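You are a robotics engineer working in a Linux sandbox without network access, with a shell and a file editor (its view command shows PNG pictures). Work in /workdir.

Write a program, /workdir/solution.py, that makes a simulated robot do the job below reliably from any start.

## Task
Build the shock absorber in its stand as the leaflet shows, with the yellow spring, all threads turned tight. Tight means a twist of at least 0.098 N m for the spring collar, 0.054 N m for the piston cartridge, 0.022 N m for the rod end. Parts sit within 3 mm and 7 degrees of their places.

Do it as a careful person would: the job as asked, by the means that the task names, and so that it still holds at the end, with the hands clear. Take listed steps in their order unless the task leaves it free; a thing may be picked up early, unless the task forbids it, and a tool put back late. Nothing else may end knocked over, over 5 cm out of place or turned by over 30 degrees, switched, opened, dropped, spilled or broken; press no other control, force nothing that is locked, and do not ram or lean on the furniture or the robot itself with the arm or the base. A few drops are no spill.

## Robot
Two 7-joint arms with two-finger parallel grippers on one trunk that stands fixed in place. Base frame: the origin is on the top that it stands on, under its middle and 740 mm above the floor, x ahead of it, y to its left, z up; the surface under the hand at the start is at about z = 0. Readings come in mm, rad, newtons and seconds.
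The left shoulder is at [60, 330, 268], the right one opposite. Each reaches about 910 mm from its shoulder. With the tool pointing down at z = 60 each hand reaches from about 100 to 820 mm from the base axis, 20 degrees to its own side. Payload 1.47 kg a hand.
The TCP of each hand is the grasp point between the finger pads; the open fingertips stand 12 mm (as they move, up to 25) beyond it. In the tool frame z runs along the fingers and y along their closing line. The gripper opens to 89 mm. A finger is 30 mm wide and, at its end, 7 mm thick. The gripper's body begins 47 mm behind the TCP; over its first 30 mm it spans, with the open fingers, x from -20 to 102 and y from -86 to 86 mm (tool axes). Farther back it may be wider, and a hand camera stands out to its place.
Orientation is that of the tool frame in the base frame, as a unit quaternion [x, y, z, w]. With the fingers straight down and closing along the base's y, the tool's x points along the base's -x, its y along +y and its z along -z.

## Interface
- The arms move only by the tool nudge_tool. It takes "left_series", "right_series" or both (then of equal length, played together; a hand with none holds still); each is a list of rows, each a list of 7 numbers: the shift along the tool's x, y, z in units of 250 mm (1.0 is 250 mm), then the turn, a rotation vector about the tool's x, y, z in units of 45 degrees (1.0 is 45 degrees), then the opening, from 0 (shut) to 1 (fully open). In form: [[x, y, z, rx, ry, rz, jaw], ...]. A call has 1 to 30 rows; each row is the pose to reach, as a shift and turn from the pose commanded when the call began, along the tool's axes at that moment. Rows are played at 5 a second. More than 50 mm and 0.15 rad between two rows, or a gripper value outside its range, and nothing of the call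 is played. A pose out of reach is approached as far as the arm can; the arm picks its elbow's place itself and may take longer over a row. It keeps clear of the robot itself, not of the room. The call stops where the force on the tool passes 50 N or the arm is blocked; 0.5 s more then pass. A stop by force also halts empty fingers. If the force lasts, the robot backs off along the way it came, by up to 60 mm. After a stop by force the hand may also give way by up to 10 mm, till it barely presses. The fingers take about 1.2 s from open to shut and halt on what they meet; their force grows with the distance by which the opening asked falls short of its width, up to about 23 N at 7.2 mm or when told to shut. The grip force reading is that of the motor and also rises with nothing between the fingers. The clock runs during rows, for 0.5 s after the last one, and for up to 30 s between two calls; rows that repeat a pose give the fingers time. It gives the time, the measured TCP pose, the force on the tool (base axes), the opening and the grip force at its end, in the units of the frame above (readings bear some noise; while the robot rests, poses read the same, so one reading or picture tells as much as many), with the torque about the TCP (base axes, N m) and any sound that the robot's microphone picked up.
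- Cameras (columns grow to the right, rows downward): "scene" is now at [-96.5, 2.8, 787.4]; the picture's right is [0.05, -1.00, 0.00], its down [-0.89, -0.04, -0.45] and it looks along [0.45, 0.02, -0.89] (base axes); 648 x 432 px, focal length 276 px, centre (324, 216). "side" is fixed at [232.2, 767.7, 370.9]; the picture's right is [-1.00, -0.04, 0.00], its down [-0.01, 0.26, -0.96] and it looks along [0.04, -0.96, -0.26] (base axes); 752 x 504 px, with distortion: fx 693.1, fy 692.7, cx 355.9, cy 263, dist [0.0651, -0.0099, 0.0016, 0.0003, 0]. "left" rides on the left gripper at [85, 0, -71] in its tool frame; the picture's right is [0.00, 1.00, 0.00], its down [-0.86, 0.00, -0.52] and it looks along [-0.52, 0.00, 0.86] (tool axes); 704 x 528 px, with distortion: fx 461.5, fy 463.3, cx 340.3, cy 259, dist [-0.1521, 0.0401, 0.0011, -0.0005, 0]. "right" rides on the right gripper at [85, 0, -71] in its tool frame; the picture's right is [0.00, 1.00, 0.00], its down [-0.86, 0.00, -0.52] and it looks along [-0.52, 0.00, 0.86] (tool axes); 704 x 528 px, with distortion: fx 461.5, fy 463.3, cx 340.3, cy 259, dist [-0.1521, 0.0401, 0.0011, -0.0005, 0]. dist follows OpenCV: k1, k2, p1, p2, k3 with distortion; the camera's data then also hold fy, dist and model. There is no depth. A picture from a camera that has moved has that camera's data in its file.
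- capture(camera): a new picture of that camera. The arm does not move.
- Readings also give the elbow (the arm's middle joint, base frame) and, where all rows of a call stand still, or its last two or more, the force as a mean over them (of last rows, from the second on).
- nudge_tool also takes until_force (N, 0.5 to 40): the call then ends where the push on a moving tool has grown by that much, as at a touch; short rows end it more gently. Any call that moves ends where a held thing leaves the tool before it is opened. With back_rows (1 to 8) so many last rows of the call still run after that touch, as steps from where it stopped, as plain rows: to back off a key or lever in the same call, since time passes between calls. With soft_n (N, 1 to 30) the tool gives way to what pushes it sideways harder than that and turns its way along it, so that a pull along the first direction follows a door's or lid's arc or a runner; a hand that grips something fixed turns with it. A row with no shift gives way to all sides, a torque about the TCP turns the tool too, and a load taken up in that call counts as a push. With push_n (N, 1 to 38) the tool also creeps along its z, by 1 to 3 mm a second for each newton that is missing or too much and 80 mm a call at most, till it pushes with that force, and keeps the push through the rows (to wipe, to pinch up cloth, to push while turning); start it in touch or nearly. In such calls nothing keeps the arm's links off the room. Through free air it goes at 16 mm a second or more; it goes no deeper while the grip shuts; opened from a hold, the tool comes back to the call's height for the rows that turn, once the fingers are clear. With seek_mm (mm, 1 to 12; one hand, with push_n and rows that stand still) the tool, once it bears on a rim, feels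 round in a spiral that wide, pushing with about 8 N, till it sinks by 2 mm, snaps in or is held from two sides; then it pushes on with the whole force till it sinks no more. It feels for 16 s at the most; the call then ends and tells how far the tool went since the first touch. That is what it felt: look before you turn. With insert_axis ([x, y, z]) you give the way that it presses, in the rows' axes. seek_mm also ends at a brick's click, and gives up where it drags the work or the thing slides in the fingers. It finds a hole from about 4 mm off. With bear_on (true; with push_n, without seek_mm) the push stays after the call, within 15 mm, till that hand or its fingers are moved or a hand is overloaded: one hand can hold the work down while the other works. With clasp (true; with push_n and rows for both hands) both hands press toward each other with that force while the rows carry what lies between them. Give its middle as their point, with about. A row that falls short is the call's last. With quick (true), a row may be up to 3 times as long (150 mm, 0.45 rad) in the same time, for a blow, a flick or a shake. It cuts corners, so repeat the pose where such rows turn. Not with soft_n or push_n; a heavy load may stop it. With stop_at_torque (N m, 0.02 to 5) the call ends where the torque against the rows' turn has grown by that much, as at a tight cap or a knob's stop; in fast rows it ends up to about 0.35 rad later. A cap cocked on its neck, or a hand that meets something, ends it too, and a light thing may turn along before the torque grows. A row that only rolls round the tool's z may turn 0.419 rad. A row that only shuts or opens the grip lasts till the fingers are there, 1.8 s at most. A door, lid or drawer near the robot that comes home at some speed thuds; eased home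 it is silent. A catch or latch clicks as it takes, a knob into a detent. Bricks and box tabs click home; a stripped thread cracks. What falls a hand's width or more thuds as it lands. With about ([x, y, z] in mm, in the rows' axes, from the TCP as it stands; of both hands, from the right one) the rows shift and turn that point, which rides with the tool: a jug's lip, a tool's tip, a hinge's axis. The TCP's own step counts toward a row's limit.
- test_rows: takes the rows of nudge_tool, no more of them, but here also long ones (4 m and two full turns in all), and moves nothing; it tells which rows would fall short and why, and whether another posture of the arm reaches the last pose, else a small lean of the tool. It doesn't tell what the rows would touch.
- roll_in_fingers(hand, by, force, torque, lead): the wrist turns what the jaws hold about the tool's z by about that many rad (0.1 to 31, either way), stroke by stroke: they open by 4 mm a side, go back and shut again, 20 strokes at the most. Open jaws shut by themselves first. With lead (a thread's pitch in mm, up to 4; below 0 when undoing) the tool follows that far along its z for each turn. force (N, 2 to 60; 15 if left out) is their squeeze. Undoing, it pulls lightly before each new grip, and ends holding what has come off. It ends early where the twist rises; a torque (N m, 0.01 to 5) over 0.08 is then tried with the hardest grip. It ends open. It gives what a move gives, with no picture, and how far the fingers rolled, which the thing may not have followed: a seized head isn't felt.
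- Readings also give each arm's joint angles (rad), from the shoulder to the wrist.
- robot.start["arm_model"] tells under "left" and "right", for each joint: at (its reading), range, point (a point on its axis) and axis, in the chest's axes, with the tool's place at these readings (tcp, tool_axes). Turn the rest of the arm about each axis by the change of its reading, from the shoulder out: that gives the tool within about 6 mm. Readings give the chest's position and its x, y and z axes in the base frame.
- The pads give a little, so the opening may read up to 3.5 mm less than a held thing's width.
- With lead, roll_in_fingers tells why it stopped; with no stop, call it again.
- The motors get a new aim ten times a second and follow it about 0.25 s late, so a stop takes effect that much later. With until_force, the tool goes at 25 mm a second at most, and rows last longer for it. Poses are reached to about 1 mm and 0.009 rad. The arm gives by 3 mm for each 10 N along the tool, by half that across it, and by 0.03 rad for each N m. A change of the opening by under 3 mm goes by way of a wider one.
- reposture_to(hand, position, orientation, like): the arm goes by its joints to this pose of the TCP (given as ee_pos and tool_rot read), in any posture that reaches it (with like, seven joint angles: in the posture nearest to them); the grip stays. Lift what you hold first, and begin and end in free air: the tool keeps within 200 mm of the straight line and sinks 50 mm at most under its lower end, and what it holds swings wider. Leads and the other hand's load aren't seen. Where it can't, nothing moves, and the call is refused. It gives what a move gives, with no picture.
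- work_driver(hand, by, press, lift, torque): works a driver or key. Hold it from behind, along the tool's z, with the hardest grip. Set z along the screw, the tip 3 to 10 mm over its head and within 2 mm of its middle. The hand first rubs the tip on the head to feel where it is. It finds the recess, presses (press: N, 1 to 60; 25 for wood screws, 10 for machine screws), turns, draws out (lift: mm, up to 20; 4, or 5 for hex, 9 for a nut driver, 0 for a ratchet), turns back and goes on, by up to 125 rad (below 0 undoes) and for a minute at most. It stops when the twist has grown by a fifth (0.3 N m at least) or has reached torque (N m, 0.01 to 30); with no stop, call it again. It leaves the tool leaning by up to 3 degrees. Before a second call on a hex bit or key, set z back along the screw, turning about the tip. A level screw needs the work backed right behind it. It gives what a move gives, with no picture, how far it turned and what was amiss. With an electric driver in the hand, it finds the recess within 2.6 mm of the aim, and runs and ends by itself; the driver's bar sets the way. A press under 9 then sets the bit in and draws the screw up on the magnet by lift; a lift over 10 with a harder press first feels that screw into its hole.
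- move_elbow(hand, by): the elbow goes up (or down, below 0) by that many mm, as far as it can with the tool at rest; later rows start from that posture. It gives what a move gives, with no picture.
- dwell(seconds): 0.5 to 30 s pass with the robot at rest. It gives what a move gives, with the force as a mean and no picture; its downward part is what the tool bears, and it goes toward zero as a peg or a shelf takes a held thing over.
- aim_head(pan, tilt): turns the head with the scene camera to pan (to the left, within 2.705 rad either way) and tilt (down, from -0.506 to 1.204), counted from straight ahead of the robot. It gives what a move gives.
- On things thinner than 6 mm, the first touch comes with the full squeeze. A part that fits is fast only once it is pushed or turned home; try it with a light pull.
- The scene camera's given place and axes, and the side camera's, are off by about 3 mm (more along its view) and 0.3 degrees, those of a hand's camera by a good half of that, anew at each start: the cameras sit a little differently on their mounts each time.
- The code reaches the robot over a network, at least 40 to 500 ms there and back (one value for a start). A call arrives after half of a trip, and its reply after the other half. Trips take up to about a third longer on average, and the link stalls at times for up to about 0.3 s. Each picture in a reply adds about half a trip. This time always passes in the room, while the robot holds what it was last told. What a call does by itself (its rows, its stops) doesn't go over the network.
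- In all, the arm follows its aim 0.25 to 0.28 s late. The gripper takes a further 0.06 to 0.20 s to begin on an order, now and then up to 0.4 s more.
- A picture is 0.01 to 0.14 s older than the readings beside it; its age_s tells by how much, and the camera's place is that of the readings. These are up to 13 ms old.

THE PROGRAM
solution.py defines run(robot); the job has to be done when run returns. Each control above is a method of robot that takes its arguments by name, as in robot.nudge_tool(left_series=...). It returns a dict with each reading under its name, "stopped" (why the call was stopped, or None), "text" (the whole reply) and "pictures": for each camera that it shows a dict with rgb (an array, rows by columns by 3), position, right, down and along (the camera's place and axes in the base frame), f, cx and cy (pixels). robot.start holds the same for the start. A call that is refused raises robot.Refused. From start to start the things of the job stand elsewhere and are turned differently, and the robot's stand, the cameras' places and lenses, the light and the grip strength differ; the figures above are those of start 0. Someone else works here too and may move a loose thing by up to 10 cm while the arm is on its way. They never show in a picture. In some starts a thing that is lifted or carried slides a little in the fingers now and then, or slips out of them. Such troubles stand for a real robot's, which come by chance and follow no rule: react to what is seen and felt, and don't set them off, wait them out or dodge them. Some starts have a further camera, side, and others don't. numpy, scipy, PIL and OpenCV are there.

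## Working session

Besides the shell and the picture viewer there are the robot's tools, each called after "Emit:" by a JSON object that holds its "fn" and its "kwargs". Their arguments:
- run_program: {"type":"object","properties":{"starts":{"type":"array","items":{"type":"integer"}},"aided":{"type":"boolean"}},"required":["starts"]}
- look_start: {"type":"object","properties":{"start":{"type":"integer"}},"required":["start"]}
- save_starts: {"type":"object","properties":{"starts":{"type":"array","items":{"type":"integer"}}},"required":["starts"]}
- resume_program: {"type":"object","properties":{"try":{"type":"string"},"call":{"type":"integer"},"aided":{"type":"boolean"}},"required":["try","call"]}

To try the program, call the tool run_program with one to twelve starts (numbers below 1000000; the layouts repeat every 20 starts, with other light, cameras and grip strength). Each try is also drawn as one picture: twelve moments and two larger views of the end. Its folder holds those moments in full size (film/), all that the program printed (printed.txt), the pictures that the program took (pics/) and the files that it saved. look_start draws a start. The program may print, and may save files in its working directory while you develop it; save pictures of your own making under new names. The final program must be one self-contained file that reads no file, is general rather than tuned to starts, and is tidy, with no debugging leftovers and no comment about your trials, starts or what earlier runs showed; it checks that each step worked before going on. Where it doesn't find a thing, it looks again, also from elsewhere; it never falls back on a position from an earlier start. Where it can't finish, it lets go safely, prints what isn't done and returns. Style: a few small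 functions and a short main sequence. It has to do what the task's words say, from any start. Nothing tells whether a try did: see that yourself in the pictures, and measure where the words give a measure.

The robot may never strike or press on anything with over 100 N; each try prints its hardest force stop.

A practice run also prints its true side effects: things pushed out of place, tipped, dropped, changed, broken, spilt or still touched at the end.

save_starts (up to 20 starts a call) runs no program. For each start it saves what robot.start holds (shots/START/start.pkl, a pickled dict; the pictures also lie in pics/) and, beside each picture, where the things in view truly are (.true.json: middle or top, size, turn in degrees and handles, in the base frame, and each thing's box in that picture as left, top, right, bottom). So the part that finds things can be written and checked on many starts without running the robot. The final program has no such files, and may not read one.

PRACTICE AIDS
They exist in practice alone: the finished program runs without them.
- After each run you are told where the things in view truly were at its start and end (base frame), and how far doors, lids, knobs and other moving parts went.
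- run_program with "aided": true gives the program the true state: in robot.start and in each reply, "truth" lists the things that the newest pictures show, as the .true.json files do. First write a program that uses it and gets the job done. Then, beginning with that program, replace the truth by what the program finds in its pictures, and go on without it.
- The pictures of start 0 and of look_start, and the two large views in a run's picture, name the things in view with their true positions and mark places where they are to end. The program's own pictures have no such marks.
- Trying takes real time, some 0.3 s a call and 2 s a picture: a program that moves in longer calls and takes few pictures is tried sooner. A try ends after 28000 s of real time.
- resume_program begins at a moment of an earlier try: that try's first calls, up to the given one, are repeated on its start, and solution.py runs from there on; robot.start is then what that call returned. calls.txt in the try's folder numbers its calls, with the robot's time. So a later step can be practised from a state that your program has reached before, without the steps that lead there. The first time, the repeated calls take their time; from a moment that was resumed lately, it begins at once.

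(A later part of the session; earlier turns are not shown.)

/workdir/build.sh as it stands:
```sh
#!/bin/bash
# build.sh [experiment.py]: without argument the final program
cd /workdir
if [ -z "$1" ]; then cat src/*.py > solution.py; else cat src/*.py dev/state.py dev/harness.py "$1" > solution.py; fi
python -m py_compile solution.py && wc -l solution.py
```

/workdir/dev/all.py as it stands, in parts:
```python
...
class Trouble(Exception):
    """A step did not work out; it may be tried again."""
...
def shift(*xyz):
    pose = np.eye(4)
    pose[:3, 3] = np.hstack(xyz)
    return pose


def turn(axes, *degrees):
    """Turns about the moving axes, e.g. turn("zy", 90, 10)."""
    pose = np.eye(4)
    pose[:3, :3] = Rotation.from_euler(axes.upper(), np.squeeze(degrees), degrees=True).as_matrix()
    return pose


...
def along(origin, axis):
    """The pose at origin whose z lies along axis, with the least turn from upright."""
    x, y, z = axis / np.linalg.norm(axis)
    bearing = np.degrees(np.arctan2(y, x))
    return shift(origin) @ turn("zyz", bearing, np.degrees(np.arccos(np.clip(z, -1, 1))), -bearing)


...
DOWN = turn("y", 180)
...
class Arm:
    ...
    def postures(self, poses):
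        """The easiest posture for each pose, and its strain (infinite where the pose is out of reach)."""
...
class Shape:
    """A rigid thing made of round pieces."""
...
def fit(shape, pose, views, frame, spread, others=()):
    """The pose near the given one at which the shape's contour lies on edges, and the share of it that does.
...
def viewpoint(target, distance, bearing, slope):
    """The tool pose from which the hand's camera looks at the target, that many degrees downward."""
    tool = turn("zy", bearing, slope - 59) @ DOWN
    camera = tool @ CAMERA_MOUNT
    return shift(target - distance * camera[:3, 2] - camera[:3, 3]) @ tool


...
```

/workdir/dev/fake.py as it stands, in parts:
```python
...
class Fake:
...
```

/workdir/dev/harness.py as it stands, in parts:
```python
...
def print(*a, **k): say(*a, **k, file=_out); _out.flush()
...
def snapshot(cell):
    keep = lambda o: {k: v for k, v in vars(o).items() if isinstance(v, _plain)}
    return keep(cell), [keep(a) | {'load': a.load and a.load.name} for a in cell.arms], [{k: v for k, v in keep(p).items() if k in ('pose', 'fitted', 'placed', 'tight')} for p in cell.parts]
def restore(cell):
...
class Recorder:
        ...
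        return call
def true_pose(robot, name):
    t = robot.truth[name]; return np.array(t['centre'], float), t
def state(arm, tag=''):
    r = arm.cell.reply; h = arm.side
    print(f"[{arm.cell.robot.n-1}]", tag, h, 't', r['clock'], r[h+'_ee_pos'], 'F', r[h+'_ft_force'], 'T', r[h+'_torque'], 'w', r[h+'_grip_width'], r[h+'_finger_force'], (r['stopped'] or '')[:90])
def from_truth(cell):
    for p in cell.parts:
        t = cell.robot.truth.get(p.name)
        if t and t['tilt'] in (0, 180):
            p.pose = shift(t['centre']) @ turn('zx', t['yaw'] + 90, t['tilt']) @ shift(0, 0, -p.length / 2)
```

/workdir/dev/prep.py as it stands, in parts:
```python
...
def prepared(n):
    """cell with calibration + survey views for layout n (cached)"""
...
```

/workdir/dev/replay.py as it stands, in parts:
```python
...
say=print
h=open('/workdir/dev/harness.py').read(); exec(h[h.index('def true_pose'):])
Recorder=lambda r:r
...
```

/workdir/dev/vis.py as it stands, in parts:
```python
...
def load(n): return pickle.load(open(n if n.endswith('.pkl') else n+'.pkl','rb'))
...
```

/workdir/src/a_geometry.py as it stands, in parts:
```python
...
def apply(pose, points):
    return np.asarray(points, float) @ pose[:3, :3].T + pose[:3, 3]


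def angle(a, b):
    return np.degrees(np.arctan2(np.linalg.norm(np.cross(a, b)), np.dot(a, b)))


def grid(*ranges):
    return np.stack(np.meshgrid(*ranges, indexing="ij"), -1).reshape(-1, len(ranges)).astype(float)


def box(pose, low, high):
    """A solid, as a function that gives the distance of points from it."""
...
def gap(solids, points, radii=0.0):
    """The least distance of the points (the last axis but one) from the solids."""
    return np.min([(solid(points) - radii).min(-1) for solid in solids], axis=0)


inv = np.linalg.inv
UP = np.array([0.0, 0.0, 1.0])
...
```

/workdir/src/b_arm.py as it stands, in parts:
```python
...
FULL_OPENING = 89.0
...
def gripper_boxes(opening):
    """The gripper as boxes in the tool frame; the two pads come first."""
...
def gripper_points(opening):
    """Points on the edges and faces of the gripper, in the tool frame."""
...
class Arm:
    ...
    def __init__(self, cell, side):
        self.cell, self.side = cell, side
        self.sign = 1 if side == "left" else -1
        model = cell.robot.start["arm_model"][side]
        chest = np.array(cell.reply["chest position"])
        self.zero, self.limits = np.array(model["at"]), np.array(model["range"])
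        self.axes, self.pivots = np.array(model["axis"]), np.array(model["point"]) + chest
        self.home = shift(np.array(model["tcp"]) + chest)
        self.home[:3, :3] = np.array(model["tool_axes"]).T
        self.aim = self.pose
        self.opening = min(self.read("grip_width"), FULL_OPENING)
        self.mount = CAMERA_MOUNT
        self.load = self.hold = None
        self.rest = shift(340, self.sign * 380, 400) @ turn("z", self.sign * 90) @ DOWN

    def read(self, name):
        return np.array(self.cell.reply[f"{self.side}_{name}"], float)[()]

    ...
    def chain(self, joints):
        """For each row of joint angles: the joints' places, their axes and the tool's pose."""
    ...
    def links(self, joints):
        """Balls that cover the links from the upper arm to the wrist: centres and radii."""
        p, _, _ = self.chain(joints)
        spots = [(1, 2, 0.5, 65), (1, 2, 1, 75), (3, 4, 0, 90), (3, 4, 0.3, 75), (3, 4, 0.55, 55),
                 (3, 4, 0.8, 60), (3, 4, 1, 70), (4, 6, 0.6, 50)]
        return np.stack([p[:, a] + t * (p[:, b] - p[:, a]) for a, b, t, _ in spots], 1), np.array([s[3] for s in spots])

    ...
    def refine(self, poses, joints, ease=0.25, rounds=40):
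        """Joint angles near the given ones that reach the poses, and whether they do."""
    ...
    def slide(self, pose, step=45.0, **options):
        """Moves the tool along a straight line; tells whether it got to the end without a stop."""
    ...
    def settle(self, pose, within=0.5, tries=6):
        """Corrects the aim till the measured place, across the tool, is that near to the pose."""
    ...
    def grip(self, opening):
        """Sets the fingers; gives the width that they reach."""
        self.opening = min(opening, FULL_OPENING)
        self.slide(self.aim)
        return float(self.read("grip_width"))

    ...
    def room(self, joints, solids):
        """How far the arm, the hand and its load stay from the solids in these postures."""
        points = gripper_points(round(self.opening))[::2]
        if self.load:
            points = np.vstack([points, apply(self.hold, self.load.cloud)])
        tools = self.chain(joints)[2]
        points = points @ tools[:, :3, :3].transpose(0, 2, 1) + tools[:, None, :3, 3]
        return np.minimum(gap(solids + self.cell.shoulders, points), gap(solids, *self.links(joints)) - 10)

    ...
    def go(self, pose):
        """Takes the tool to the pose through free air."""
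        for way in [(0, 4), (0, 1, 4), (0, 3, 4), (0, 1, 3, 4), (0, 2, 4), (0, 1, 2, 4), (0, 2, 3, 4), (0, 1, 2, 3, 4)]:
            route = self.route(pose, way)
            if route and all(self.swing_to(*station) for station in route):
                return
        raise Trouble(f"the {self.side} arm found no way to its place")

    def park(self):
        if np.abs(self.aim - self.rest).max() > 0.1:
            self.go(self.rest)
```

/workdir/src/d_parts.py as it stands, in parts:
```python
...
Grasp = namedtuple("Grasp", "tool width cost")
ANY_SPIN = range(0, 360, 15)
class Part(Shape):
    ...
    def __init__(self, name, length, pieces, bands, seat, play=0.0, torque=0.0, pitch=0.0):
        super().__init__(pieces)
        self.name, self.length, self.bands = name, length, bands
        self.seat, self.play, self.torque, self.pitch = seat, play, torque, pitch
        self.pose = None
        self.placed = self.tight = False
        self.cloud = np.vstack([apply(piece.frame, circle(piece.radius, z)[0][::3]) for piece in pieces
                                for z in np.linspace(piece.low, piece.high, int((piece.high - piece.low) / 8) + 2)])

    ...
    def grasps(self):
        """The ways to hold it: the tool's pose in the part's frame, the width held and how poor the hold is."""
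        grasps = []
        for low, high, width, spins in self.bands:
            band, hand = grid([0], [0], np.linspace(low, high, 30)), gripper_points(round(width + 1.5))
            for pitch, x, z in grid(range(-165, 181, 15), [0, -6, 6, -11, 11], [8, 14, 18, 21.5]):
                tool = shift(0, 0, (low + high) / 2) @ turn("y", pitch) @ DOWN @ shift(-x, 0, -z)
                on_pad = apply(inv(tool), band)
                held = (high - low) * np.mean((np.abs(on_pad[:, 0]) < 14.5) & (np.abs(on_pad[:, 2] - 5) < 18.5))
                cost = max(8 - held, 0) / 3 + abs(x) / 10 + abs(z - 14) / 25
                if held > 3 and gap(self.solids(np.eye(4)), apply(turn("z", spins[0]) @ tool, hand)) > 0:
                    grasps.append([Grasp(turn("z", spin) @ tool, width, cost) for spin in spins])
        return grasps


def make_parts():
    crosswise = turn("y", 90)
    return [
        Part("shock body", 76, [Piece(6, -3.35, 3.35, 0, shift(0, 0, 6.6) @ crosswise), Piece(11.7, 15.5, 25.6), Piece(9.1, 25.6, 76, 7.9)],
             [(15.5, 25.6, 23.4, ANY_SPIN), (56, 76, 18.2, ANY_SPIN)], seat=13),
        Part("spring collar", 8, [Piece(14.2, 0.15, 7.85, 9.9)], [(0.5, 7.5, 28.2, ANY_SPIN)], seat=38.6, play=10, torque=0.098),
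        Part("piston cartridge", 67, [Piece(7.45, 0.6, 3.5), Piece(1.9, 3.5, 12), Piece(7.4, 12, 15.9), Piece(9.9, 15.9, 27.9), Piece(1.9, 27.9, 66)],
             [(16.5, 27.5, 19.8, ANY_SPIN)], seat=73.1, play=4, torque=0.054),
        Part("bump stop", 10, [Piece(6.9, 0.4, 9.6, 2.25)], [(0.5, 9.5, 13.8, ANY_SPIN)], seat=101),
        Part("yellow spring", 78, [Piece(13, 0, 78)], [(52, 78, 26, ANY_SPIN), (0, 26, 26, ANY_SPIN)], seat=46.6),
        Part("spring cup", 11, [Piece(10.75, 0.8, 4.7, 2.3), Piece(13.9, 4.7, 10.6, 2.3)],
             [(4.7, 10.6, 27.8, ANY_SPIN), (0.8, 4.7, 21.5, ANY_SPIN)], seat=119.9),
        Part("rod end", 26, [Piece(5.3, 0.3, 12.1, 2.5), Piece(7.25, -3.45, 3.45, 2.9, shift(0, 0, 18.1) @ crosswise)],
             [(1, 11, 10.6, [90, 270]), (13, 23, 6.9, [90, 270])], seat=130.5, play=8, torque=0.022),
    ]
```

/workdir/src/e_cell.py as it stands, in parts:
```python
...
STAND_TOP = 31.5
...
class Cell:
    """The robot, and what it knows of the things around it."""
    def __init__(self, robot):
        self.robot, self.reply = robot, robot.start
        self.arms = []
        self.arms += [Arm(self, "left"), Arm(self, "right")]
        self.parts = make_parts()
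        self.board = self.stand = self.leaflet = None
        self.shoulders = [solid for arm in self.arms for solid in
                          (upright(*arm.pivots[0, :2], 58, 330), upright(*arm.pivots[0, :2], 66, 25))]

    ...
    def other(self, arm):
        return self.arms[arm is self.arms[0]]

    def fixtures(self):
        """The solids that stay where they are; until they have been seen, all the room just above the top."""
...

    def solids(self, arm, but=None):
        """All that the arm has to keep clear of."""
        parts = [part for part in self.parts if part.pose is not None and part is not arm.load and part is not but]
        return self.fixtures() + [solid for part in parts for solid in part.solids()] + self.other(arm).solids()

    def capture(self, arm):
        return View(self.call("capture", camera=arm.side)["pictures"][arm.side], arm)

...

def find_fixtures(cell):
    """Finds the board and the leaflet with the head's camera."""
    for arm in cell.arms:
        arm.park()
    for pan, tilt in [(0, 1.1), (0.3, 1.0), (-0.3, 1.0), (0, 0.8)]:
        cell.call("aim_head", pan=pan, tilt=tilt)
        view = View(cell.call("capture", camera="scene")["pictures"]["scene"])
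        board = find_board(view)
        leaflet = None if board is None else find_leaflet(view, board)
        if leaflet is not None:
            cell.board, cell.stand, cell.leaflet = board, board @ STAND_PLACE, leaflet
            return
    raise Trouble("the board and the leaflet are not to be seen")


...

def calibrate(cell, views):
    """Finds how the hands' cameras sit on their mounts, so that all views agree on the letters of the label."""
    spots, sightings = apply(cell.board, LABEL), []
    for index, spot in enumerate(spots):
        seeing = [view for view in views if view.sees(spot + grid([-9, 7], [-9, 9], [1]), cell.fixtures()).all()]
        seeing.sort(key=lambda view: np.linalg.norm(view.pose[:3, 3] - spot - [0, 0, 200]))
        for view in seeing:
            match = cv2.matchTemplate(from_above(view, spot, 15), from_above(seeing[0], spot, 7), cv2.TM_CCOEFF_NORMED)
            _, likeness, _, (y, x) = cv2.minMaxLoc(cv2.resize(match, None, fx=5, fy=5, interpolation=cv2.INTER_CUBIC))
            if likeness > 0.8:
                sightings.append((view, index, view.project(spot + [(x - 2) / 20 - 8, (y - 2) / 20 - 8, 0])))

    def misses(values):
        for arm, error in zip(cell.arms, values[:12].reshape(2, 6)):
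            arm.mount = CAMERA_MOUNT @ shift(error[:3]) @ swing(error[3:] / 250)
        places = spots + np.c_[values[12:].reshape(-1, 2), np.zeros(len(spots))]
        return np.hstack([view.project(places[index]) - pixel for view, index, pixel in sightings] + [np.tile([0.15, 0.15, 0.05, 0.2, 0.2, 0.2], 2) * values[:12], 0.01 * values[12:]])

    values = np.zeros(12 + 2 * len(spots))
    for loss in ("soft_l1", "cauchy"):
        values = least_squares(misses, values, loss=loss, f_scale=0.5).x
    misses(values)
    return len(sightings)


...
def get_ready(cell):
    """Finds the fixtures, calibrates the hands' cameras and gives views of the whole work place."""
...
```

```bash
cd /workdir; cat > /tmp/t.py <<'E'
import sys; sys.path.insert(0,'/workdir/dev')
from prep import *
cell,vs,th=prepared(7); L,R=cell.arms
B=np.arange(-180,180,15)
print('bearing  ',*[f'{b:5d}' for b in B])
for x,y in [(189,-134),(189,66),(289,-134),(289,66),(239,-34)]:
    print(x,y)
    for z in (60,170):
        j,s=R.postures([shift(x,y,z)@turn('z',b)@DOWN for b in B]); print(f'R hold {z:3d}',*[f'{v:5.1f}' for v in s])
    for slope in (20,35):
        j,s=R.postures([viewpoint(np.array([x,y,100]),230,b,slope) for b in B]); print(f'R obs  {slope:3d}',*[f'{v:5.1f}' for v in s])
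print(R.limits)
E
python /tmp/t.py
```

```text
bearing    -180  -165  -150  -135  -120  -105   -90   -75   -60   -45   -30   -15     0    15    30    45    60    75    90   105   120   135   150   165
189 -134
R hold  60   0.5   0.5   0.5   0.5   0.5   0.5   0.5   0.5   0.5   0.5   0.6   0.6   0.6   0.7   0.7   0.8   1.4   0.7   0.7   0.6   0.6   0.6   0.6   0.5
R hold 170   0.0   0.0   0.0   0.0   0.0   0.0   0.0   0.0   0.0   0.1   0.1   0.1   0.1   0.2   0.2   0.3   0.6   0.2   0.2   0.2   0.1   0.1   0.1   0.1
R obs   20   0.0   0.0   0.0   0.0   0.0   0.0   0.0   0.0   0.0   0.0   0.0   0.0   0.0   0.5   inf   inf   inf   inf   0.9   0.2   0.0   0.0   0.0   0.0
R obs   35   0.0   0.0   0.0   0.0   0.0   0.0   0.0   0.0   0.0   0.0   0.0   0.0   0.1   0.3   0.7   1.9   inf   1.0   0.5   0.2   0.0   0.0   0.0   0.0
189 66
R hold  60   0.0   0.0   0.0   0.0   0.0   0.0   0.0   0.0   0.0   0.0   0.1   0.1   0.1   0.1   0.2   0.2   0.6   inf   0.3   0.2   0.2   0.1   0.1   0.1
R hold 170   0.0   0.0   0.0   0.0   0.0   0.0   0.0   0.0   0.0   0.0   0.1   0.1   0.1   0.1   0.2   0.2   0.6   inf   0.3   0.2   0.2   0.1   0.1   0.1
R obs   20   0.0   0.0   0.0   0.0   0.0   0.0   0.0   0.0   0.0   0.0   0.0   0.0   0.0   0.1   0.1   0.3   inf   inf   0.8   0.1   0.1   0.1   0.0   0.0
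R obs   35   0.0   0.0   0.0   0.0   0.0   0.0   0.0   0.0   0.0   0.0   0.0   0.0   0.1   0.1   0.1   0.1   0.2   0.3   0.2   0.1   0.1   0.1   0.0   0.0
289 -134
R hold  60   0.0   0.0   0.0   0.0   0.0   0.0   0.0   0.0   0.1   0.1   0.1   0.1   0.2   0.2   0.6   inf   0.2   0.2   0.2   0.1   0.1   0.1   0.0   0.0
R hold 170   0.0   0.0   0.0   0.0   0.0   0.0   0.0   0.0   0.1   0.1   0.1   0.1   0.2   0.2   0.5   0.9   0.2   0.2   0.2   0.1   0.1   0.1   0.0   0.0
R obs   20   0.0   0.0   0.0   0.0   0.0   0.0   0.0   0.0   0.0   0.0   0.0   0.1   0.4   inf   inf   inf   inf   0.8   0.1   0.0   0.0   0.0   0.0   0.0
R obs   35   0.0   0.0   0.0   0.0   0.0   0.0   0.0   0.0   0.0   0.0   0.0   0.1   0.2   0.6   1.0   1.4   0.8   0.3   0.1   0.1   0.0   0.0   0.0   0.0
289 66
R hold  60   0.0   0.0   0.0   0.0   0.0   0.0   0.0   0.0   0.0   0.1   0.1   0.1   0.1   0.2   0.2   0.4   inf   0.4   0.2   0.2   0.1   0.1   0.1   0.1
R hold 170   0.0   0.0   0.0   0.0   0.0   0.0   0.0   0.0   0.0   0.1   0.1   0.1   0.1   0.2   0.2   0.4   inf   0.4   0.2   0.2   0.1   0.1   0.1   0.1
R obs   20   0.0   0.0   inf   inf   inf   inf   inf   0.0   0.0   0.0   0.0   0.1   0.1   0.1   0.1   0.4   0.9   0.3   0.1   0.1   0.1   0.1   0.0   0.0
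R obs   35   0.0   0.0   0.0   0.0   0.0   0.0   0.0   0.0   0.0   0.0   0.0   0.1   0.1   0.1   0.1   0.2   0.9   0.2   0.1   0.1   0.1   0.1   0.0   0.0
239 -34
R hold  60   0.0   0.0   0.0   0.0   0.0   0.0   0.0   0.0   0.0   0.1   0.1   0.1   0.1   0.2   0.2   0.5   inf   0.4   0.2   0.2   0.1   0.1   0.1   0.0
R hold 170   0.0   0.0   0.0   0.0   0.0   0.0   0.0   0.0   0.0   0.1   0.1   0.1   0.1   0.2   0.2   0.4   inf   0.3   0.2   0.2   0.1   0.1   0.1   0.0
R obs   20   0.0   0.0   0.0   0.0   0.0   0.0   0.0   0.0   0.0   0.0   0.0   0.0   0.1   0.1   inf   inf   inf   inf   0.8   0.1   0.1   0.0   0.0   0.0
R obs   35   0.0   0.0   0.0   0.0   0.0   0.0   0.0   0.0   0.0   0.0   0.0   0.0   0.1   0.1   0.2   0.6   0.8   0.5   0.2   0.1   0.1   0.0   0.0   0.0
[[-3.05  3.05]
 [-2.02  2.06]
 [-3.05  3.05]
 [-0.05  3.16]
 [-3.05  3.05]
 [-1.66  3.11]
 [-3.05  3.05]]
```

```bash
cd /workdir; python - <<'E'
p='src/d_parts.py'; s=open(p).read()
a=s.index('        grasps = []'); b=s.index('def make_parts')
s=s[:a]+'''        grasps = []
        for low, high, width, spins in self.bands:
            band = grid([0], [0], np.linspace(low, high, 30))
            hand = [box(np.eye(4), *corners) for corners in gripper_boxes(width + 1.5)]
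            for pitch, x, z in grid(range(-165, 181, 15), [0, -6, 6, -11, 11], [8, 14, 18, 21.5]):
                tool = shift(0, 0, (low + high) / 2) @ turn("y", pitch) @ DOWN @ shift(-x, 0, -z)
                on_pad = apply(inv(tool), band)
                held = (high - low) * np.mean((np.abs(on_pad[:, 0]) < 14.5) & (np.abs(on_pad[:, 2] - 5) < 18.5))
                cost = max(8 - held, 0) / 3 + abs(x) / 10 + abs(z - 14) / 25
                tools = [turn("z", spin) @ tool for spin in spins]
                if held > 3 and gap(hand, apply(inv(tools[0]), self.cloud)) > 0:
                    grasps.append([Grasp(tool, width, cost) for tool in tools])
        return grasps


'''+s[b:]
s=s.replace("[(1, 11, 10.6, [90, 270]), (13, 23, 6.9, [90, 270])]","[(1, 11, 10.6, [90, 270]), (1, 11, 10.6, [0, 180]), (13, 23, 6.9, [90, 270])]")
open(p,'w').write(s)

p='src/a_geometry.py'; s=open(p).read()
s=s.replace('''def angle(a, b):
    return np.degrees(np.arctan2(np.linalg.norm(np.cross(a, b)), np.dot(a, b)))
''','''def carry(poses, points):
    """The points as each of the poses places them."""
    return points @ poses[:, :3, :3].transpose(0, 2, 1) + poses[:, None, :3, 3]


def angle(a, b):
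    return np.degrees(np.arctan2(np.linalg.norm(np.cross(a, b), axis=-1), (a * b).sum(-1)))
''')
open(p,'w').write(s)

p='src/b_arm.py'; s=open(p).read()
s=s.replace('''        tools = self.chain(joints)[2]
        points = points @ tools[:, :3, :3].transpose(0, 2, 1) + tools[:, None, :3, 3]
''','''        points = carry(self.chain(joints)[2], points)
''')
open(p,'w').write(s)

p='src/e_cell.py'; s=open(p).read()
s=s.replace('''

def find_fixtures(cell):''','''
    def watch(self, arm, points, count, slopes, but=()):
        """Views of the points from so many different sides, chosen to show as many of them as can be."""
        options = grid([190, 250], range(0, 360, 15), slopes)
        poses = np.array([viewpoint(points.mean(0), *option) for option in options])
        cameras = poses @ arm.mount
        joints, strain = arm.postures(poses)
        sights = points[:, None] + np.geomspace(0.01, 0.9, 30)[:, None] * (cameras[:, None, None, :3, 3] - points[:, None])
        hidden = (gap(self.solids(arm, but), sights) < 0).mean(1)
        costs = np.where(arm.room(joints, self.solids(arm)) > 18, strain + 5 * hidden + options[:, 0] / 100, np.inf)
        costs += np.abs(joints - arm.joints).max(1) / 10
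        views = []
        for _ in range(count + 6):
            best = costs.argmin()
            if len(views) == count or not np.isfinite(costs[best]):
                break
            costs[best] = np.inf
            with suppress(Trouble):
                arm.go(poses[best])
                arm.slide(poses[best])
                views.append(self.capture(arm))
                costs += 4 * np.maximum(0, 1 - angle(cameras[:, :3, 2], cameras[best, :3, 2]) / 60)
        return views


def find_fixtures(cell):''')
s=s.replace('''    def solids(self, arm, but=None):''','''    def solids(self, arm, but=()):''').replace("part is not arm.load and part is not but]","part is not arm.load and part not in but]")
open(p,'w').write(s)
E
cat > src/g_handle.py <<'E'


# ---------------------------------------------------------------- taking hold of a part

CLEAR = 14.0
BACK = shift(0, 0, -60)


def hand_room(tools, width, solids):
    """How far the hand stays from the solids at each pose, open and shut, and on its way in."""
    wide, shut = gripper_points(round(width + CLEAR)), gripper_points(round(width))
    points = np.vstack([wide, shut[shut[:, 2] > 10], wide[::3] - [0, 0, 25], wide[::3] - [0, 0, 50]])
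    middle = tools[:, :3, 3].mean(0)
    return gap([solid for solid in solids if solid(middle) < 280], carry(tools, points))


def effort(arm, tools, width, solids):
    """How hard it is for the arm to bring its hand to each of the poses; infinite where it can't."""
    costs = np.full(len(tools), np.inf)
    free = hand_room(tools, width, solids) > 0.7
    if free.any():
        tools = tools[free]
        joints, strain = arm.postures(tools)
        before, reached = arm.refine(tools @ BACK, joints, ease=0, rounds=10)
        clear = np.minimum(gap(solids, *arm.links(joints)), gap(solids, *arm.links(before))) > 18
        clear &= hand_room(tools, width, arm.cell.shoulders + solids[:1]) > 0.7
        cramped = np.maximum(0, 6 - hand_room(shift(0, 0, 6) @ tools, width, solids))
        costs[free] = np.where(clear & reached & (strain < 2.5), strain + cramped / 2, np.inf)
    return costs


def cheapest(options, further_cost, limit=2500):
    """Among the options (cost, ...), the one with the least cost once further_cost(chunk of options) is added."""
    options = sorted(options, key=lambda option: option[0])[:limit]
    best, least = None, np.inf
    for first in range(0, len(options), 24):
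        chunk = options[first:first + 24]
        if chunk[0][0] + 0.3 > least:
            break
        costs = np.array([option[0] for option in chunk]) + further_cost(chunk)
        if costs.min() < least:
            best, least = chunk[costs.argmin()], costs.min()
    return best, least


def lean(tool):
    """By how many degrees the fingers point away from straight down."""
    return angle(tool[:3, 2], -UP)


def putting_cost(cell, part, grasp):
    """How awkward it is to build the part in with that grasp; infinite where it can't be done."""
    tool = cell.stand @ shift(0, 0, release_height(cell, part, grasp.tool, grasp.width)) @ grasp.tool
    camera_low = tool[2, 0] < 0
    if lean(tool) > (31 if camera_low else 61) or release_height(cell, part, grasp.tool, grasp.width) > mouth(cell, part) - 7:
        return np.inf
    return lean(tool) / 20
E
echo ok
```

```text
ok
```

```bash
cd /workdir; cat > src/g_handle.py <<'E'


# ---------------------------------------------------------------- taking hold of a part

CLEAR = 14.0
BACK = shift(0, 0, -60)
HAND_OVER_COST = 5.0


def cheapest(options, further_cost, failure):
    """Of the options (cost, *details), the details that cost least once further_cost(*details) is added."""
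    best, least = None, np.inf
    for cost, *details in sorted(options, key=lambda option: option[0]):
        if cost + 0.25 >= least:
            break
        cost += further_cost(*details)
        if cost < least:
            best, least = details, cost
    if best is None:
        raise Trouble(failure)
    return best


def lean(tool):
    """By how many degrees the fingers point away from straight down."""
    return angle(tool[:3, 2], -UP)


@lru_cache(None)
def swept_points(width):
    """Points of the hand, open and shut around that width, and on its way in."""
    wide, shut = gripper_points(round(width + CLEAR)), gripper_points(round(width))
    return np.vstack([wide, shut[shut[:, 2] > 10], wide[::3] - [0, 0, 25], wide[1::3] - [0, 0, 50]])


def effort(arm, tool, width, solids):
    """How hard it is for the arm to bring its hand in to that pose; infinite where it can't."""
    points = apply(tool, swept_points(width))
    near = [solid for solid in solids + arm.cell.shoulders if solid(tool[:3, 3]) < 250]
    if gap(near, points[:200]) < 0.7 or gap(near, points) < 0.7:
        return np.inf
    joints, strain = arm.postures(tool)
    before, reached = arm.refine((tool @ BACK)[None], joints, ease=0, rounds=10)
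    if strain[0] > 2.5 or not reached[0] or gap(solids, *arm.links(np.vstack([joints, before]))).min() < 18:
        return np.inf
    return strain[0] + max(0, 6 - gap(near, points + 6 * UP)) / 2


def putting_cost(cell, part, grasp):
    """How awkward it is to build the part in with that grasp; infinite where it can't be done."""
    if lean(grasp.tool) > (31 if grasp.tool[2, 0] < 0 else 61):
        return np.inf
    height = cell.lowest(part, grasp.tool, grasp.width)
    return lean(grasp.tool) / 20 + (height > part.seat + part.play) if height < cell.mouth - 7 else np.inf


def second_grasps(cell, part, first, width):
    """The options (cost, grasp) for a hand that takes the part over along its axis from a hand at the pose first."""
    giver = [box(first, *corners) for corners in gripper_boxes(width) + gripper_boxes(width + CLEAR)[:6]]
    options = []
    for ways in part.grasps:
        if np.allclose(ways[0].tool[:2, 2:], 0) and np.isfinite(putting_cost(cell, part, ways[0])):
            for grasp in ways[::max(1, len(ways) // 8)]:
                room = gap(giver, apply(grasp.tool, swept_points(grasp.width)))
                options += [(grasp.cost + max(0, 8 - room) / 3, grasp)] * int(room > 1.2)
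    return options


def plan_pick(cell, part):
    """The arm and the grasp with which to pick the part up."""
    @lru_cache(None)
    def sequel(kind):
        grasp = part.grasps[kind][0]
        direct = putting_cost(cell, part, grasp)
        if direct < HAND_OVER_COST:
            return direct
        return min([direct] + [HAND_OVER_COST + cost for cost, _ in second_grasps(cell, part, grasp.tool, grasp.width)])

    def least_sequel(grasp):
        return min(lean(grasp.tool) / 20, HAND_OVER_COST)

    def further_cost(arm, kind, grasp):
        cost = effort(arm, part.pose @ grasp.tool, grasp.width, cell.fixtures() + cell.things(but=[part]))
        return cost if np.isinf(cost) else cost + sequel(kind) - least_sequel(grasp)

    options = []
    for kind, ways in enumerate(part.grasps):
        for grasp in ways:
            tool = part.pose @ grasp.tool
            if lean(tool) < 66:
                options += [(grasp.cost + lean(tool) / 20 + least_sequel(grasp) - arm.sign * tool[1, 3] / 600, arm, kind, grasp)
                            for arm in cell.arms]
    arm, _, grasp = cheapest(options, further_cost, f"no way to pick up the {part.name}")
    return arm, grasp


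def close_on(arm, part, grasp):
    """Slides the open hand over the part and shuts it."""
    tool = part.pose @ grasp.tool
    entry = tool @ shift(0, 0, -min(45, 29 - apply(inv(tool), apply(part.pose, part.cloud))[:, 2].min()))
    arm.slide(entry, until_force=6)
    arm.settle(entry, 0.8)
    if not arm.slide(tool, step=4, until_force=5):
        raise Trouble(f"the hand met something on its way to the {part.name}")
    arm.settle(tool)
    hold = inv(grasp.tool)
    hold[[0, 2], 3] = (inv(arm.pose) @ part.pose)[[0, 2], 3]
    if abs(arm.grip(0) - grasp.width) > 2:
        raise Trouble(f"the fingers did not close on the {part.name}")
    arm.load, arm.hold, arm.width = part, hold, grasp.width


def let_go(arm):
    """Opens the fingers and draws them back."""
    arm.load = None
    arm.grip(arm.read("grip_width") + CLEAR)
    arm.slide(arm.aim @ BACK)


def pick(cell, part):
    arm, grasp = plan_pick(cell, part)
    cell.other(arm).park()
    arm.grip(grasp.width + CLEAR)
    arm.go(part.pose @ grasp.tool @ BACK)
    close_on(arm, part, grasp)
    arm.slide(shift(0, 0, 25) @ arm.aim, step=8)
    arm.slide(shift(0, 0, 55) @ arm.aim)
    return arm


def measure_hold(arm, views):
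    """Finds how the part really sits in the fingers."""
    part = arm.load
    frame = arm.pose @ shift(0, 0, 12)
    pose, share = fit(part, part.pose, views, frame, [2.5, 0.2, 2.5, 0.7, 4, 4 * (not part.round)], arm.cell.solids(arm))
    print("hold", part.name, share, (inv(arm.pose) @ pose @ inv(arm.hold))[:3, 3], Rotation.from_matrix((inv(arm.pose) @ pose @ inv(arm.hold))[:3, :3]).as_rotvec(degrees=True))
    arm.hold, part.pose = inv(arm.pose) @ pose, pose


def hand_over(cell, giver):
    """Passes the part to the other hand, which takes it along its axis; gives that arm."""
    part, taker = giver.load, cell.other(giver)
    first = inv(giver.hold)
    options = []
    for cost, grasp in second_grasps(cell, part, first, giver.width):
        level = inv(along(first[:3, 3], grasp.tool[:3, 2] - first[:3, 2]))
        for spin in range(0, 360, 30):
            pose = shift(350, 0, 260) @ turn("xz", -90 * giver.sign, spin) @ level
            options.append((cost + (lean(pose @ first) + lean(pose @ grasp.tool)) / 60, pose, grasp))

    def further_cost(pose, grasp):
        return effort(giver, pose @ first, giver.width, cell.fixtures()) + effort(taker, pose @ grasp.tool, grasp.width, cell.fixtures())

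    pose, grasp = cheapest(options, further_cost, f"no way to hand the {part.name} over")
    giver.go(pose @ first)
    taker.grip(FULL_OPENING)
    measure_hold(giver, cell.watch(taker, apply(part.pose, part.cloud), 2, (30, 55, 80)) + [cell.capture(giver)])
    taker.grip(grasp.width + CLEAR)
    taker.go(part.pose @ grasp.tool @ BACK)
    close_on(taker, part, grasp)
    let_go(giver)
    giver.park()
    return taker
E
cat > src/h_build.py <<'E'


# ---------------------------------------------------------------- building a part in

def measure_axis(cell, views):
    """Finds how the shock absorber, which has some play in its stand, leans."""
    built = cell.built
    if built:
        shape = Shape([piece._replace(frame=shift(0, 0, part.height) @ piece.frame) for part in built for piece in part.pieces])
        held = [solid for arm in cell.arms if arm.load for solid in arm.load.solids()]
        cell.axis, share = fit(shape, cell.axis, views, cell.axis @ shift(0, 0, 20), [0.6, 0.6, 0.3, 3, 2, 0], cell.fixtures() + held)
        print("axis", share, (inv(cell.stand) @ cell.axis @ [0, 0, 20, 1])[:3], (inv(cell.stand) @ cell.axis @ [0, 0, cell.mouth, 1])[:3])
        for part in built:
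            part.pose = cell.axis @ shift(0, 0, part.height)


def over_stand(cell, arm):
    """Carries the part to just above the stand; gives the turn about the stand's axis at which it is held there."""
    part, grasp = arm.load, inv(arm.hold)
    low = cell.stand @ shift(0, 0, cell.lowest(part, grasp, arm.width))
    wished = turn("z", -15 * arm.sign)[:3, 0]
    spins = [turn("z", spin) for spin in (ANY_SPIN if part.seat > STAND_TOP else (0, 180))]
    options = [(angle(-(low @ spin @ grasp)[:3, 0], wished) / 60, spin) for spin in spins]
    solids = cell.fixtures() + cell.things(but=[part, *cell.built])
    spin, = cheapest(options, lambda spin: effort(arm, low @ spin @ grasp, arm.width, solids), "no way to the stand")
    overhang = max(0, -apply(grasp, gripper_points(round(arm.width)))[:, 2].min())
    arm.go(cell.axis @ shift(0, 0, cell.mouth + overhang + 12) @ spin @ grasp)
    arm.slide(arm.aim)
    return spin


def put(cell, arm):
    """Threads the held part onto the shock absorber and lowers it as far as the hand can go."""
    part, observer = arm.load, cell.other(arm)

    def tool(axis, height):
        return axis @ shift(0, 0, height) @ spin @ inv(arm.hold)

    spin = over_stand(cell, arm)
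    observer.grip(FULL_OPENING)
    for _ in range(4):
        points = np.vstack([apply(part.pose, part.cloud[part.cloud[:, 2] < 12][::2]), apply(cell.axis, grid([0], [0], cell.mouth - np.arange(0, 30, 3)))])
        views = cell.watch(observer, points, 2, (20, 35), but=[part, *cell.built]) + [cell.capture(arm)]
        measure_hold(arm, views)
        measure_axis(cell, views)
        arm.slide(tool(cell.axis, cell.mouth + 2), until_force=3)
        arm.settle(tool(cell.axis, cell.mouth + 2), 0.3)
        state(arm, 'above')
        free = arm.slide(shift(-8 * cell.axis[:3, 2]) @ arm.aim, step=1, until_force=3)
        state(arm, 'entered'); print(free, (inv(cell.axis) @ part.pose)[:3, 3])
        if free:
            break
        arm.slide(tool(cell.axis, cell.mouth + 12))
    else:
        raise Trouble(f"the {part.name} does not go on")
    arm.slide(tool(cell.stand, cell.mouth - 6), step=2, until_force=5)
    state(arm, 'upright')
    height = cell.lowest(part, inv(arm.hold), arm.width)
    arm.slide(tool(cell.stand, height + 3), step=2.5, until_force=4)
    state(arm, 'low'); print((inv(cell.stand) @ part.pose)[:3, 3])
    arm.slide(tool(cell.stand, height - 4), step=0.7, until_force=3)
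    state(arm, 'seat'); print((inv(cell.stand) @ part.pose)[:3, 3])
    part.height = part.pose[2, 3]
E
python - <<'E'
p='/workdir/src/e_cell.py'; s=open(p).read()
a=s.index('    def solids(self, arm, but=()):'); b=s.index('    def capture')
s=s[:a]+'''    def things(self, but=()):
        """The solids of the parts whose places are known."""
        return [solid for part in self.parts if part.pose is not None and part not in but for solid in part.solids()]

    def solids(self, arm, but=()):
        """All that the arm has to keep clear of."""
        return self.fixtures() + self.things([arm.load, *but]) + self.other(arm).solids()

    @property
    def built(self):
        return [part for part in self.parts if part.height is not None]

    @property
    def mouth(self):
        """The height of the top of what stands so far."""
        return max([STAND_TOP] + [part.height + part.pieces[-1].high for part in self.built])

    def lowest(self, part, tool, width):
        """How low the part's foot can be brought on the stand, with the hand at that pose in the part's frame."""
        hand = [box(tool, *corners) for corners in gripper_boxes(width)]
        points = np.vstack([grid([-30, 0, 30], [-40, 0, 40], [STAND_TOP])] + [other.cloud + other.height * UP for other in self.built])
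        heights = np.arange(part.seat + part.play, self.mouth + 3, 2)
        blocked = gap(hand, points - heights[:, None, None] * UP) < 0.4
        return heights[blocked].max() + 2 if blocked.any() else heights[0]

'''+s[b:]
s=s.replace("self.board = self.stand = self.leaflet = None","self.board = self.stand = self.leaflet = self.axis = None")
s=s.replace("""            calibrate(cell, views)
    return views""","""            calibrate(cell, views)
    cell.axis = cell.stand
    return views""")
open(p,'w').write(s)
p='/workdir/src/d_parts.py'; s=open(p).read()
s=s.replace("""        self.pose = None
        self.placed = self.tight = False
""","""        self.round = all(np.allclose(piece.frame, np.eye(4)) for piece in pieces)
        self.pose = self.height = None
        self.tight = False
""")
open(p,'w').write(s)
p='/workdir/src/b_arm.py'; s=open(p).read()
s=s.replace("self.load = self.hold = None","self.load = self.hold = self.width = None")
open(p,'w').write(s)
p='/workdir/dev/harness.py'; s=open(p).read()
s=s.replace("('pose', 'fitted', 'placed', 'tight')","('pose', 'height', 'tight')")
open(p,'w').write(s)
E
cat > dev/x_m1.py <<'E'
def run(robot):
    robot = Recorder(robot); cell = Cell(robot)
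    get_ready(cell); from_truth(cell); print('ready', robot.n)
    for part in cell.parts[:2]:
        t = _time.time(); arm = pick(cell, part); state(arm, 'picked'); print(_time.time() - t)
        if np.isinf(putting_cost(cell, part, Grasp(inv(arm.hold), arm.width, 0))):
            arm = hand_over(cell, arm); state(arm, 'handed')
        put(cell, arm)
        if part.torque: break
        let_go(arm); cell.capture(arm); cell.capture(cell.other(arm)); arm.park(); cell.other(arm).park(); state(arm, 'done')
    cell.capture(cell.other(arm)); state(arm, 'end')
E
cat > /tmp/t.py <<'E'
import sys; sys.path.insert(0,'/workdir/dev')
from prep import *
from fake import Fake
import fake
say=print
h=open('/workdir/dev/harness.py').read(); 
import tk
c0,vs,th=prepared(7)
f=Fake(7); f.n=0; cell=Cell(f); f.cell=cell; f.truth=th
cell.board,cell.stand,cell.leaflet=c0.board,c0.stand,c0.leaflet; cell.axis=cell.stand
exec(h[h.index('def true_pose'):],vars(tk))
tk.from_truth(cell)
for a in cell.arms: a.park()
for p in cell.parts:
    t=time.time(); arm,g=plan_pick(cell,p); print(p.name,arm.side,g.width,round(g.cost,2),round(lean(g.tool)),g.tool[:3,3],round(time.time()-t,1))
    p.height=p.seat; p.pose=cell.stand@shift(0,0,p.seat)
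E
python /tmp/t.py
```

```text
   go left [340. 380. 400.] [-0.1 -0.6 -0.   2.1 -0.   1.7 -1.7] 1.3
   go right [ 340. -380.  400.] [-0.1 -0.6 -0.   2.1 -0.   1.7 -1.7] 0.8
shock body left 23.4 0.0 180 [0.   0.   6.55] 2.6Traceback (most recent call last):
  File "/tmp/t.py", line 15, in <module>
    t=time.time(); arm,g=plan_pick(cell,p); print(p.name,arm.side,g.width,round(g.cost,2),round(lean(g.tool)),g.tool[:3,3],round(time.time()-t,1))
                         ~~~~~~~~~^^^^^^^^
  File "/workdir/dev/all.py", line 921, in plan_pick
    arm, _, grasp = cheapest(options, further_cost, f"no way to pick up the {part.name}")
                    ~~~~~~~~^^^^^^^^^^^^^^^^^^^^^^^^^^^^^^^^^^^^^^^^^^^^^^^^^^^^^^^^^^^^^
  File "/workdir/dev/all.py", line 848, in cheapest
    raise Trouble(failure)
tk.Trouble: no way to pick up the spring collar
```

```bash
cd /workdir; sed -i 's/\[8, 14, 18, 21.5\]/[8, 14, 18.5, 20.7, 22.4]/; s/np.abs(on_pad\[:, 2\] - 5) < 18.5/np.abs(on_pad[:, 2] - 5) < 19/' src/d_parts.py; python /tmp/t.py
```

```text
   go left [340. 380. 400.] [-0.1 -0.6 -0.   2.1 -0.   1.7 -1.7] 1.3
   go right [ 340. -380.  400.] [-0.1 -0.6 -0.   2.1 -0.   1.7 -1.7] 0.8
shock body left 23.4 0.0 180 [0.   0.   6.55] 3.4
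spring collar left 28.2 1.29 0 [-0.   0.  26.4] 3.0
piston cartridge right 19.8 0.0 0 [-0.  0. 36.] 1.8
bump stop left 13.8 1.0 0 [-0.   0.  27.4] 2.5
yellow spring right 26 0.0 0 [-0. -0. 79.] 3.2
spring cup right 27.8 1.98 0 [-2.85 10.63 26.15] 5.6Traceback (most recent call last):
  File "/tmp/t.py", line 15, in <module>
    t=time.time(); arm,g=plan_pick(cell,p); print(p.name,arm.side,g.width,round(g.cost,2),round(lean(g.tool)),g.tool[:3,3],round(time.time()-t,1))
                         ~~~~~~~~~^^^^^^^^
  File "/workdir/dev/all.py", line 921, in plan_pick
    arm, _, grasp = cheapest(options, further_cost, f"no way to pick up the {part.name}")
                    ~~~~~~~~^^^^^^^^^^^^^^^^^^^^^^^^^^^^^^^^^^^^^^^^^^^^^^^^^^^^^^^^^^^^^
  File "/workdir/dev/all.py", line 848, in cheapest
    raise Trouble(failure)
tk.Trouble: no way to pick up the rod end
```

```bash
cd /workdir; python - <<'E'
p='/workdir/src/g_handle.py'; s=open(p).read()
s=s.replace("""    height = cell.lowest(part, grasp.tool, grasp.width)
    return lean(grasp.tool) / 20 + (height > part.seat + part.play) if height < cell.mouth - 7 else np.inf
""","""    height = cell.lowest(part, grasp.tool, grasp.width)
    short = height > part.seat + part.play
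    return np.inf if short and height > cell.mouth - 8 else lean(grasp.tool) / 20 + short
""")
open(p,'w').write(s)
E
cat >> /tmp/t.py <<'E'
tk.from_truth(cell)
for p in cell.parts: print(p.name,p.pose[:3,3],(inv(cell.board)@p.pose)[:3,3])
E
python /tmp/t.py
```

```text
   go left [340. 380. 400.] [-0.1 -0.6 -0.   2.1 -0.   1.7 -1.7] 1.3
   go right [ 340. -380.  400.] [-0.1 -0.6 -0.   2.1 -0.   1.7 -1.7] 0.8
shock body left 23.4 0.0 180 [0.   0.   6.55] 3.7
spring collar left 28.2 1.29 0 [-0.   0.  26.4] 3.4
piston cartridge right 19.8 0.0 0 [-0.  0. 36.] 2.0
bump stop left 13.8 1.0 0 [-0.   0.  27.4] 2.9
yellow spring right 26 0.0 0 [-0. -0. 79.] 3.6
spring cup right 27.8 1.98 0 [-2.85 10.63 26.15] 6.3
rod end left 10.6 0.27 0 [-0.  -0.  26.7] 1.0
shock body [224. 126.  85.] [-44.66 109.96  85.  ]
spring collar [362.   2.   9.] [ 92.91 -14.51   9.  ]
piston cartridge [309.  -56.    9.5] [ 39.71 -72.33   9.5 ]
bump stop [346. 129.   9.] [ 77.35 112.54   9.  ]
yellow spring [106. -60.   0.] [-163.3   -75.62   -0.  ]
spring cup [144.   13.    0.5] [-125.05   -2.76    0.5 ]
rod end [332. 180.   9.] [ 63.53 163.59   9.  ]
```

```bash
cd /workdir; cat > /tmp/t2.py <<'E'
exec(open('/tmp/t.py').read().split('for p in cell.parts:')[0])
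for p in cell.parts[:5]: p.height=p.seat; p.pose=cell.stand@shift(0,0,p.seat)
part=cell.parts[5]
for k,w in enumerate(part.grasps):
    g=w[0]
    if lean(g.tool)<1: print(k,g.tool[:3,3],round(g.cost,2),putting_cost(cell,part,g),np.round([effort(cell.arms[1],part.pose@x.tool,g.width,cell.fixtures()+cell.things([part])) for x in w[::2]],1))
E
python /tmp/t2.py
```

```text
   go left [340. 380. 400.] [-0.1 -0.6 -0.   2.1 -0.   1.7 -1.7] 1.3
   go right [ 340. -380.  400.] [-0.1 -0.6 -0.   2.1 -0.   1.7 -1.7] 0.8
275 [-0.    0.   15.65] 0.94 3.508354649267438e-16 [inf inf inf inf inf inf inf inf inf inf inf inf]
276 [-0.    0.   21.65] 0.7 3.508354649267438e-16 [inf inf inf inf inf inf inf inf inf inf inf inf]
277 [-0.    0.   26.15] 0.88 3.508354649267438e-16 [inf inf inf inf inf 2.7 inf inf inf inf inf inf]
278 [-0.    0.   28.35] 0.97 3.508354649267438e-16 [inf inf inf inf inf 1.9 inf inf inf inf inf inf]
279 [-0.    0.   30.05] 1.49 3.508354649267438e-16 [inf inf inf inf inf 1.1 inf inf inf inf inf inf]
280 [-6.    0.   15.65] 1.54 3.508354649267438e-16 [inf inf inf inf inf inf inf inf inf inf inf inf]
281 [-6.    0.   21.65] 1.3 3.508354649267438e-16 [inf inf inf inf inf inf inf inf inf inf inf inf]
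282 [-6.    0.   26.15] 1.48 3.508354649267438e-16 [inf inf inf inf inf inf inf inf inf inf inf inf]
283 [-6.    0.   28.35] 1.57 3.508354649267438e-16 [inf inf inf inf inf inf inf inf inf inf inf inf]
284 [-6.    0.   30.05] 2.09 3.508354649267438e-16 [inf inf inf inf inf inf inf inf inf inf inf inf]
285 [ 6.    0.   15.65] 1.54 3.508354649267438e-16 [inf inf inf inf inf inf inf inf inf inf inf inf]
286 [ 6.    0.   21.65] 1.3 3.508354649267438e-16 [inf inf inf inf inf inf inf inf inf inf inf inf]
287 [ 6.    0.   26.15] 1.48 3.508354649267438e-16 [inf inf inf inf inf inf inf inf inf inf inf inf]
288 [ 6.    0.   28.35] 1.57 3.508354649267438e-16 [inf inf inf inf inf inf inf inf inf inf inf inf]
289 [ 6.    0.   30.05] 2.09 3.508354649267438e-16 [inf inf inf inf inf inf inf inf inf inf inf inf]
290 [-11.     0.    15.65] 2.04 3.508354649267438e-16 [inf inf inf inf inf inf inf inf inf inf inf inf]
291 [-11.     0.    21.65] 1.8 3.508354649267438e-16 [inf inf inf inf inf inf inf inf inf inf inf inf]
292 [-11.     0.    26.15] 1.98 3.508354649267438e-16 [inf inf inf inf inf inf inf inf inf inf inf inf]
293 [-11.     0.    28.35] 2.07 3.508354649267438e-16 [inf inf inf inf inf inf inf inf inf inf inf inf]
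294 [-11.     0.    30.05] 2.59 3.508354649267438e-16 [inf inf inf inf inf inf inf inf inf inf inf inf]
295 [11.    0.   15.65] 2.04 3.508354649267438e-16 [inf inf inf inf inf inf inf inf inf inf inf inf]
296 [11.    0.   21.65] 1.8 3.508354649267438e-16 [inf inf inf inf inf inf inf inf inf inf inf inf]
297 [11.    0.   26.15] 1.98 3.508354649267438e-16 [inf inf inf 0.8 inf inf inf inf inf inf inf inf]
298 [11.    0.   28.35] 2.07 3.508354649267438e-16 [inf inf inf 0.6 inf inf inf inf inf inf inf inf]
299 [11.    0.   30.05] 2.59 3.508354649267438e-16 [inf inf inf 0.1 inf inf inf inf inf inf inf inf]
```

```bash
cd /workdir; ./build.sh dev/x_m1.py
```

```text
1115 solution.py
```

Emit:
{"fn": "run_program", "kwargs": {"starts": [7], "aided": true}}

```text
start 7: the program ran to its end; ended at 264 s after 149 calls; force stops 0; side effects: sk collar is still touched; picture: runs/015_start7/film.png
truly, at the start (base frame, mm): shock body middle [224.0, 126.0, 47.0], turned -90.0 degrees; bump stop middle [346.0, 129.0, 14.0], turned 30.0 degrees; yellow spring middle [106.0, -60.0, 39.0], turned -26.0 degrees; spring cup middle [144.0, 13.0, 6.0], turned -38.0 degrees; spring collar middle [362.0, 2.0, 13.0], turned -167.0 degrees; piston cartridge middle [309.0, -56.0, 43.0], turned 78.0 degrees; rod end middle [332.0, 180.0, 22.0], turned -56.0 degrees; shock leaflet middle [543.0, 24.0, 133.0], turned -79.0 degrees; green spring middle [309.0, -169.0, 48.0], turned -90.0 degrees; shock board middle [269.0, 16.0, 12.0], turned -90.0 degrees; shock stand middle [239.0, 16.0, 21.0], turned -90.0 degrees
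truly, at the end (base frame, mm): shock body middle [239.0, 17.0, 51.0], turned -90.0 degrees; bump stop middle [346.0, 129.0, 14.0], turned 30.0 degrees; yellow spring middle [106.0, -60.0, 39.0], turned -26.0 degrees; spring cup middle [144.0, 13.0, 6.0], turned -38.0 degrees; spring collar middle [239.0, 17.0, 48.0], turned -105.0 degrees; piston cartridge middle [309.0, -56.0, 43.0], turned 78.0 degrees; rod end middle [332.0, 180.0, 22.0], turned -56.0 degrees; shock stand middle [239.0, 16.0, 21.0], turned -90.0 degrees; shock board middle [269.0, 16.0, 12.0], turned -90.0 degrees; green spring middle [309.0, -169.0, 48.0], turned -90.0 degrees; shock leaflet middle [543.0, 24.0, 133.0], turned -79.0 degrees
```

```bash
cd /workdir; cat runs/015*/out.txt
```

```text
ready 61
[68] picked left t 104.8 [222.1, 126.3, 158.6] F [0.7, 0.9, -0.1] T [-0.01, -0.02, 0.0] w 23.6 24.8 
18.57375407218933
hold shock body 0.5919196233118936 [0.24 0.08 0.14] [ 0.44  0.1  -0.94]
[92] handed right t 157.4 [350.2, -73.5, 259.5] F [-0.4, -0.1, -0.2] T [-0.07, 0.01, 0.04] w 18.6 25.0 
hold shock body 0.6226426434102715 [-0.49 -0.    0.49] [ 0.06  0.72 -0.74]
[105] above right t 181.8 [239.5, 16.6, 114.7] F [0.8, -1.0, 0.5] T [-0.05, 0.01, 0.02] w 18.0 24.9 
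[106] entered right t 184.3 [239.2, 16.8, 106.6] F [-1.0, 1.0, 0.2] T [-0.03, 0.0, 0.02] w 18.0 24.6 
True [-0.65  0.32 25.67]
[107] upright right t 185.4 [239.2, 16.8, 106.6] F [-0.1, -0.5, -0.4] T [0.02, -0.02, -0.01] w 18.0 24.7 
[108] low right t 187.2 [239.4, 16.2, 96.0] F [-0.6, -0.5, -0.1] T [0.02, -0.01, -0.01] w 18.0 24.8 
[-0.45 -0.28 15.07]
[109] seat right t 189.4 [239.8, 16.8, 93.6] F [0.2, -0.1, 0.2] T [-0.06, 0.01, -0.02] w 18.0 24.8 stopped in row 8 (right hand): the force on the tool changed by as much as was asked; the 
[ 0.01  0.17 12.67]
[115] done right t 199.5 [339.9, -380.0, 400.3] F [-0.5, 0.4, -0.2] T [-0.01, 0.0, -0.01] w 32.3 0.0 
[128] picked left t 226.6 [363.0, 2.2, 114.4] F [-0.3, 0.3, -1.0] T [-0.01, -0.03, 0.0] w 28.8 25.1 
30.303404808044434
hold spring collar 0.663792622867189 [ 0.23 -0.11 -0.13] [-0.09  0.63 -0.  ]
axis 0.6584888275504746 [ 0.2   0.06 20.05] [ 0.44 -4.07 88.59]
[144] above left t 253.2 [239.8, 10.4, 116.1] F [-0.5, -0.3, -0.6] T [-0.02, -0.03, 0.01] w 28.8 25.2 
[145] entered left t 255.7 [239.4, 11.1, 107.9] F [-0.9, -0.3, 0.6] T [0.0, 0.01, 0.01] w 28.8 25.0 
True [-0.35  0.3  82.12]
[146] upright left t 257.2 [239.3, 15.9, 108.1] F [0.2, -1.7, -0.6] T [0.0, -0.01, 0.04] w 28.8 24.4 
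[147] low left t 260.7 [238.9, 16.7, 77.4] F [0.6, -1.2, 0.0] T [-0.01, 0.01, 0.02] w 28.8 24.7 
[-0.44  0.6  51.53]
[148] seat left t 263.6 [239.1, 17.1, 69.9] F [-0.3, -0.2, 0.2] T [0.02, 0.02, -0.01] w 28.8 24.7 
[-0.25  0.95 44.03]
[149] end left t 263.6 [239.1, 17.1, 69.9] F [-0.3, -0.2, 0.2] T [0.02, 0.02, -0.01] w 28.8 24.7 
```

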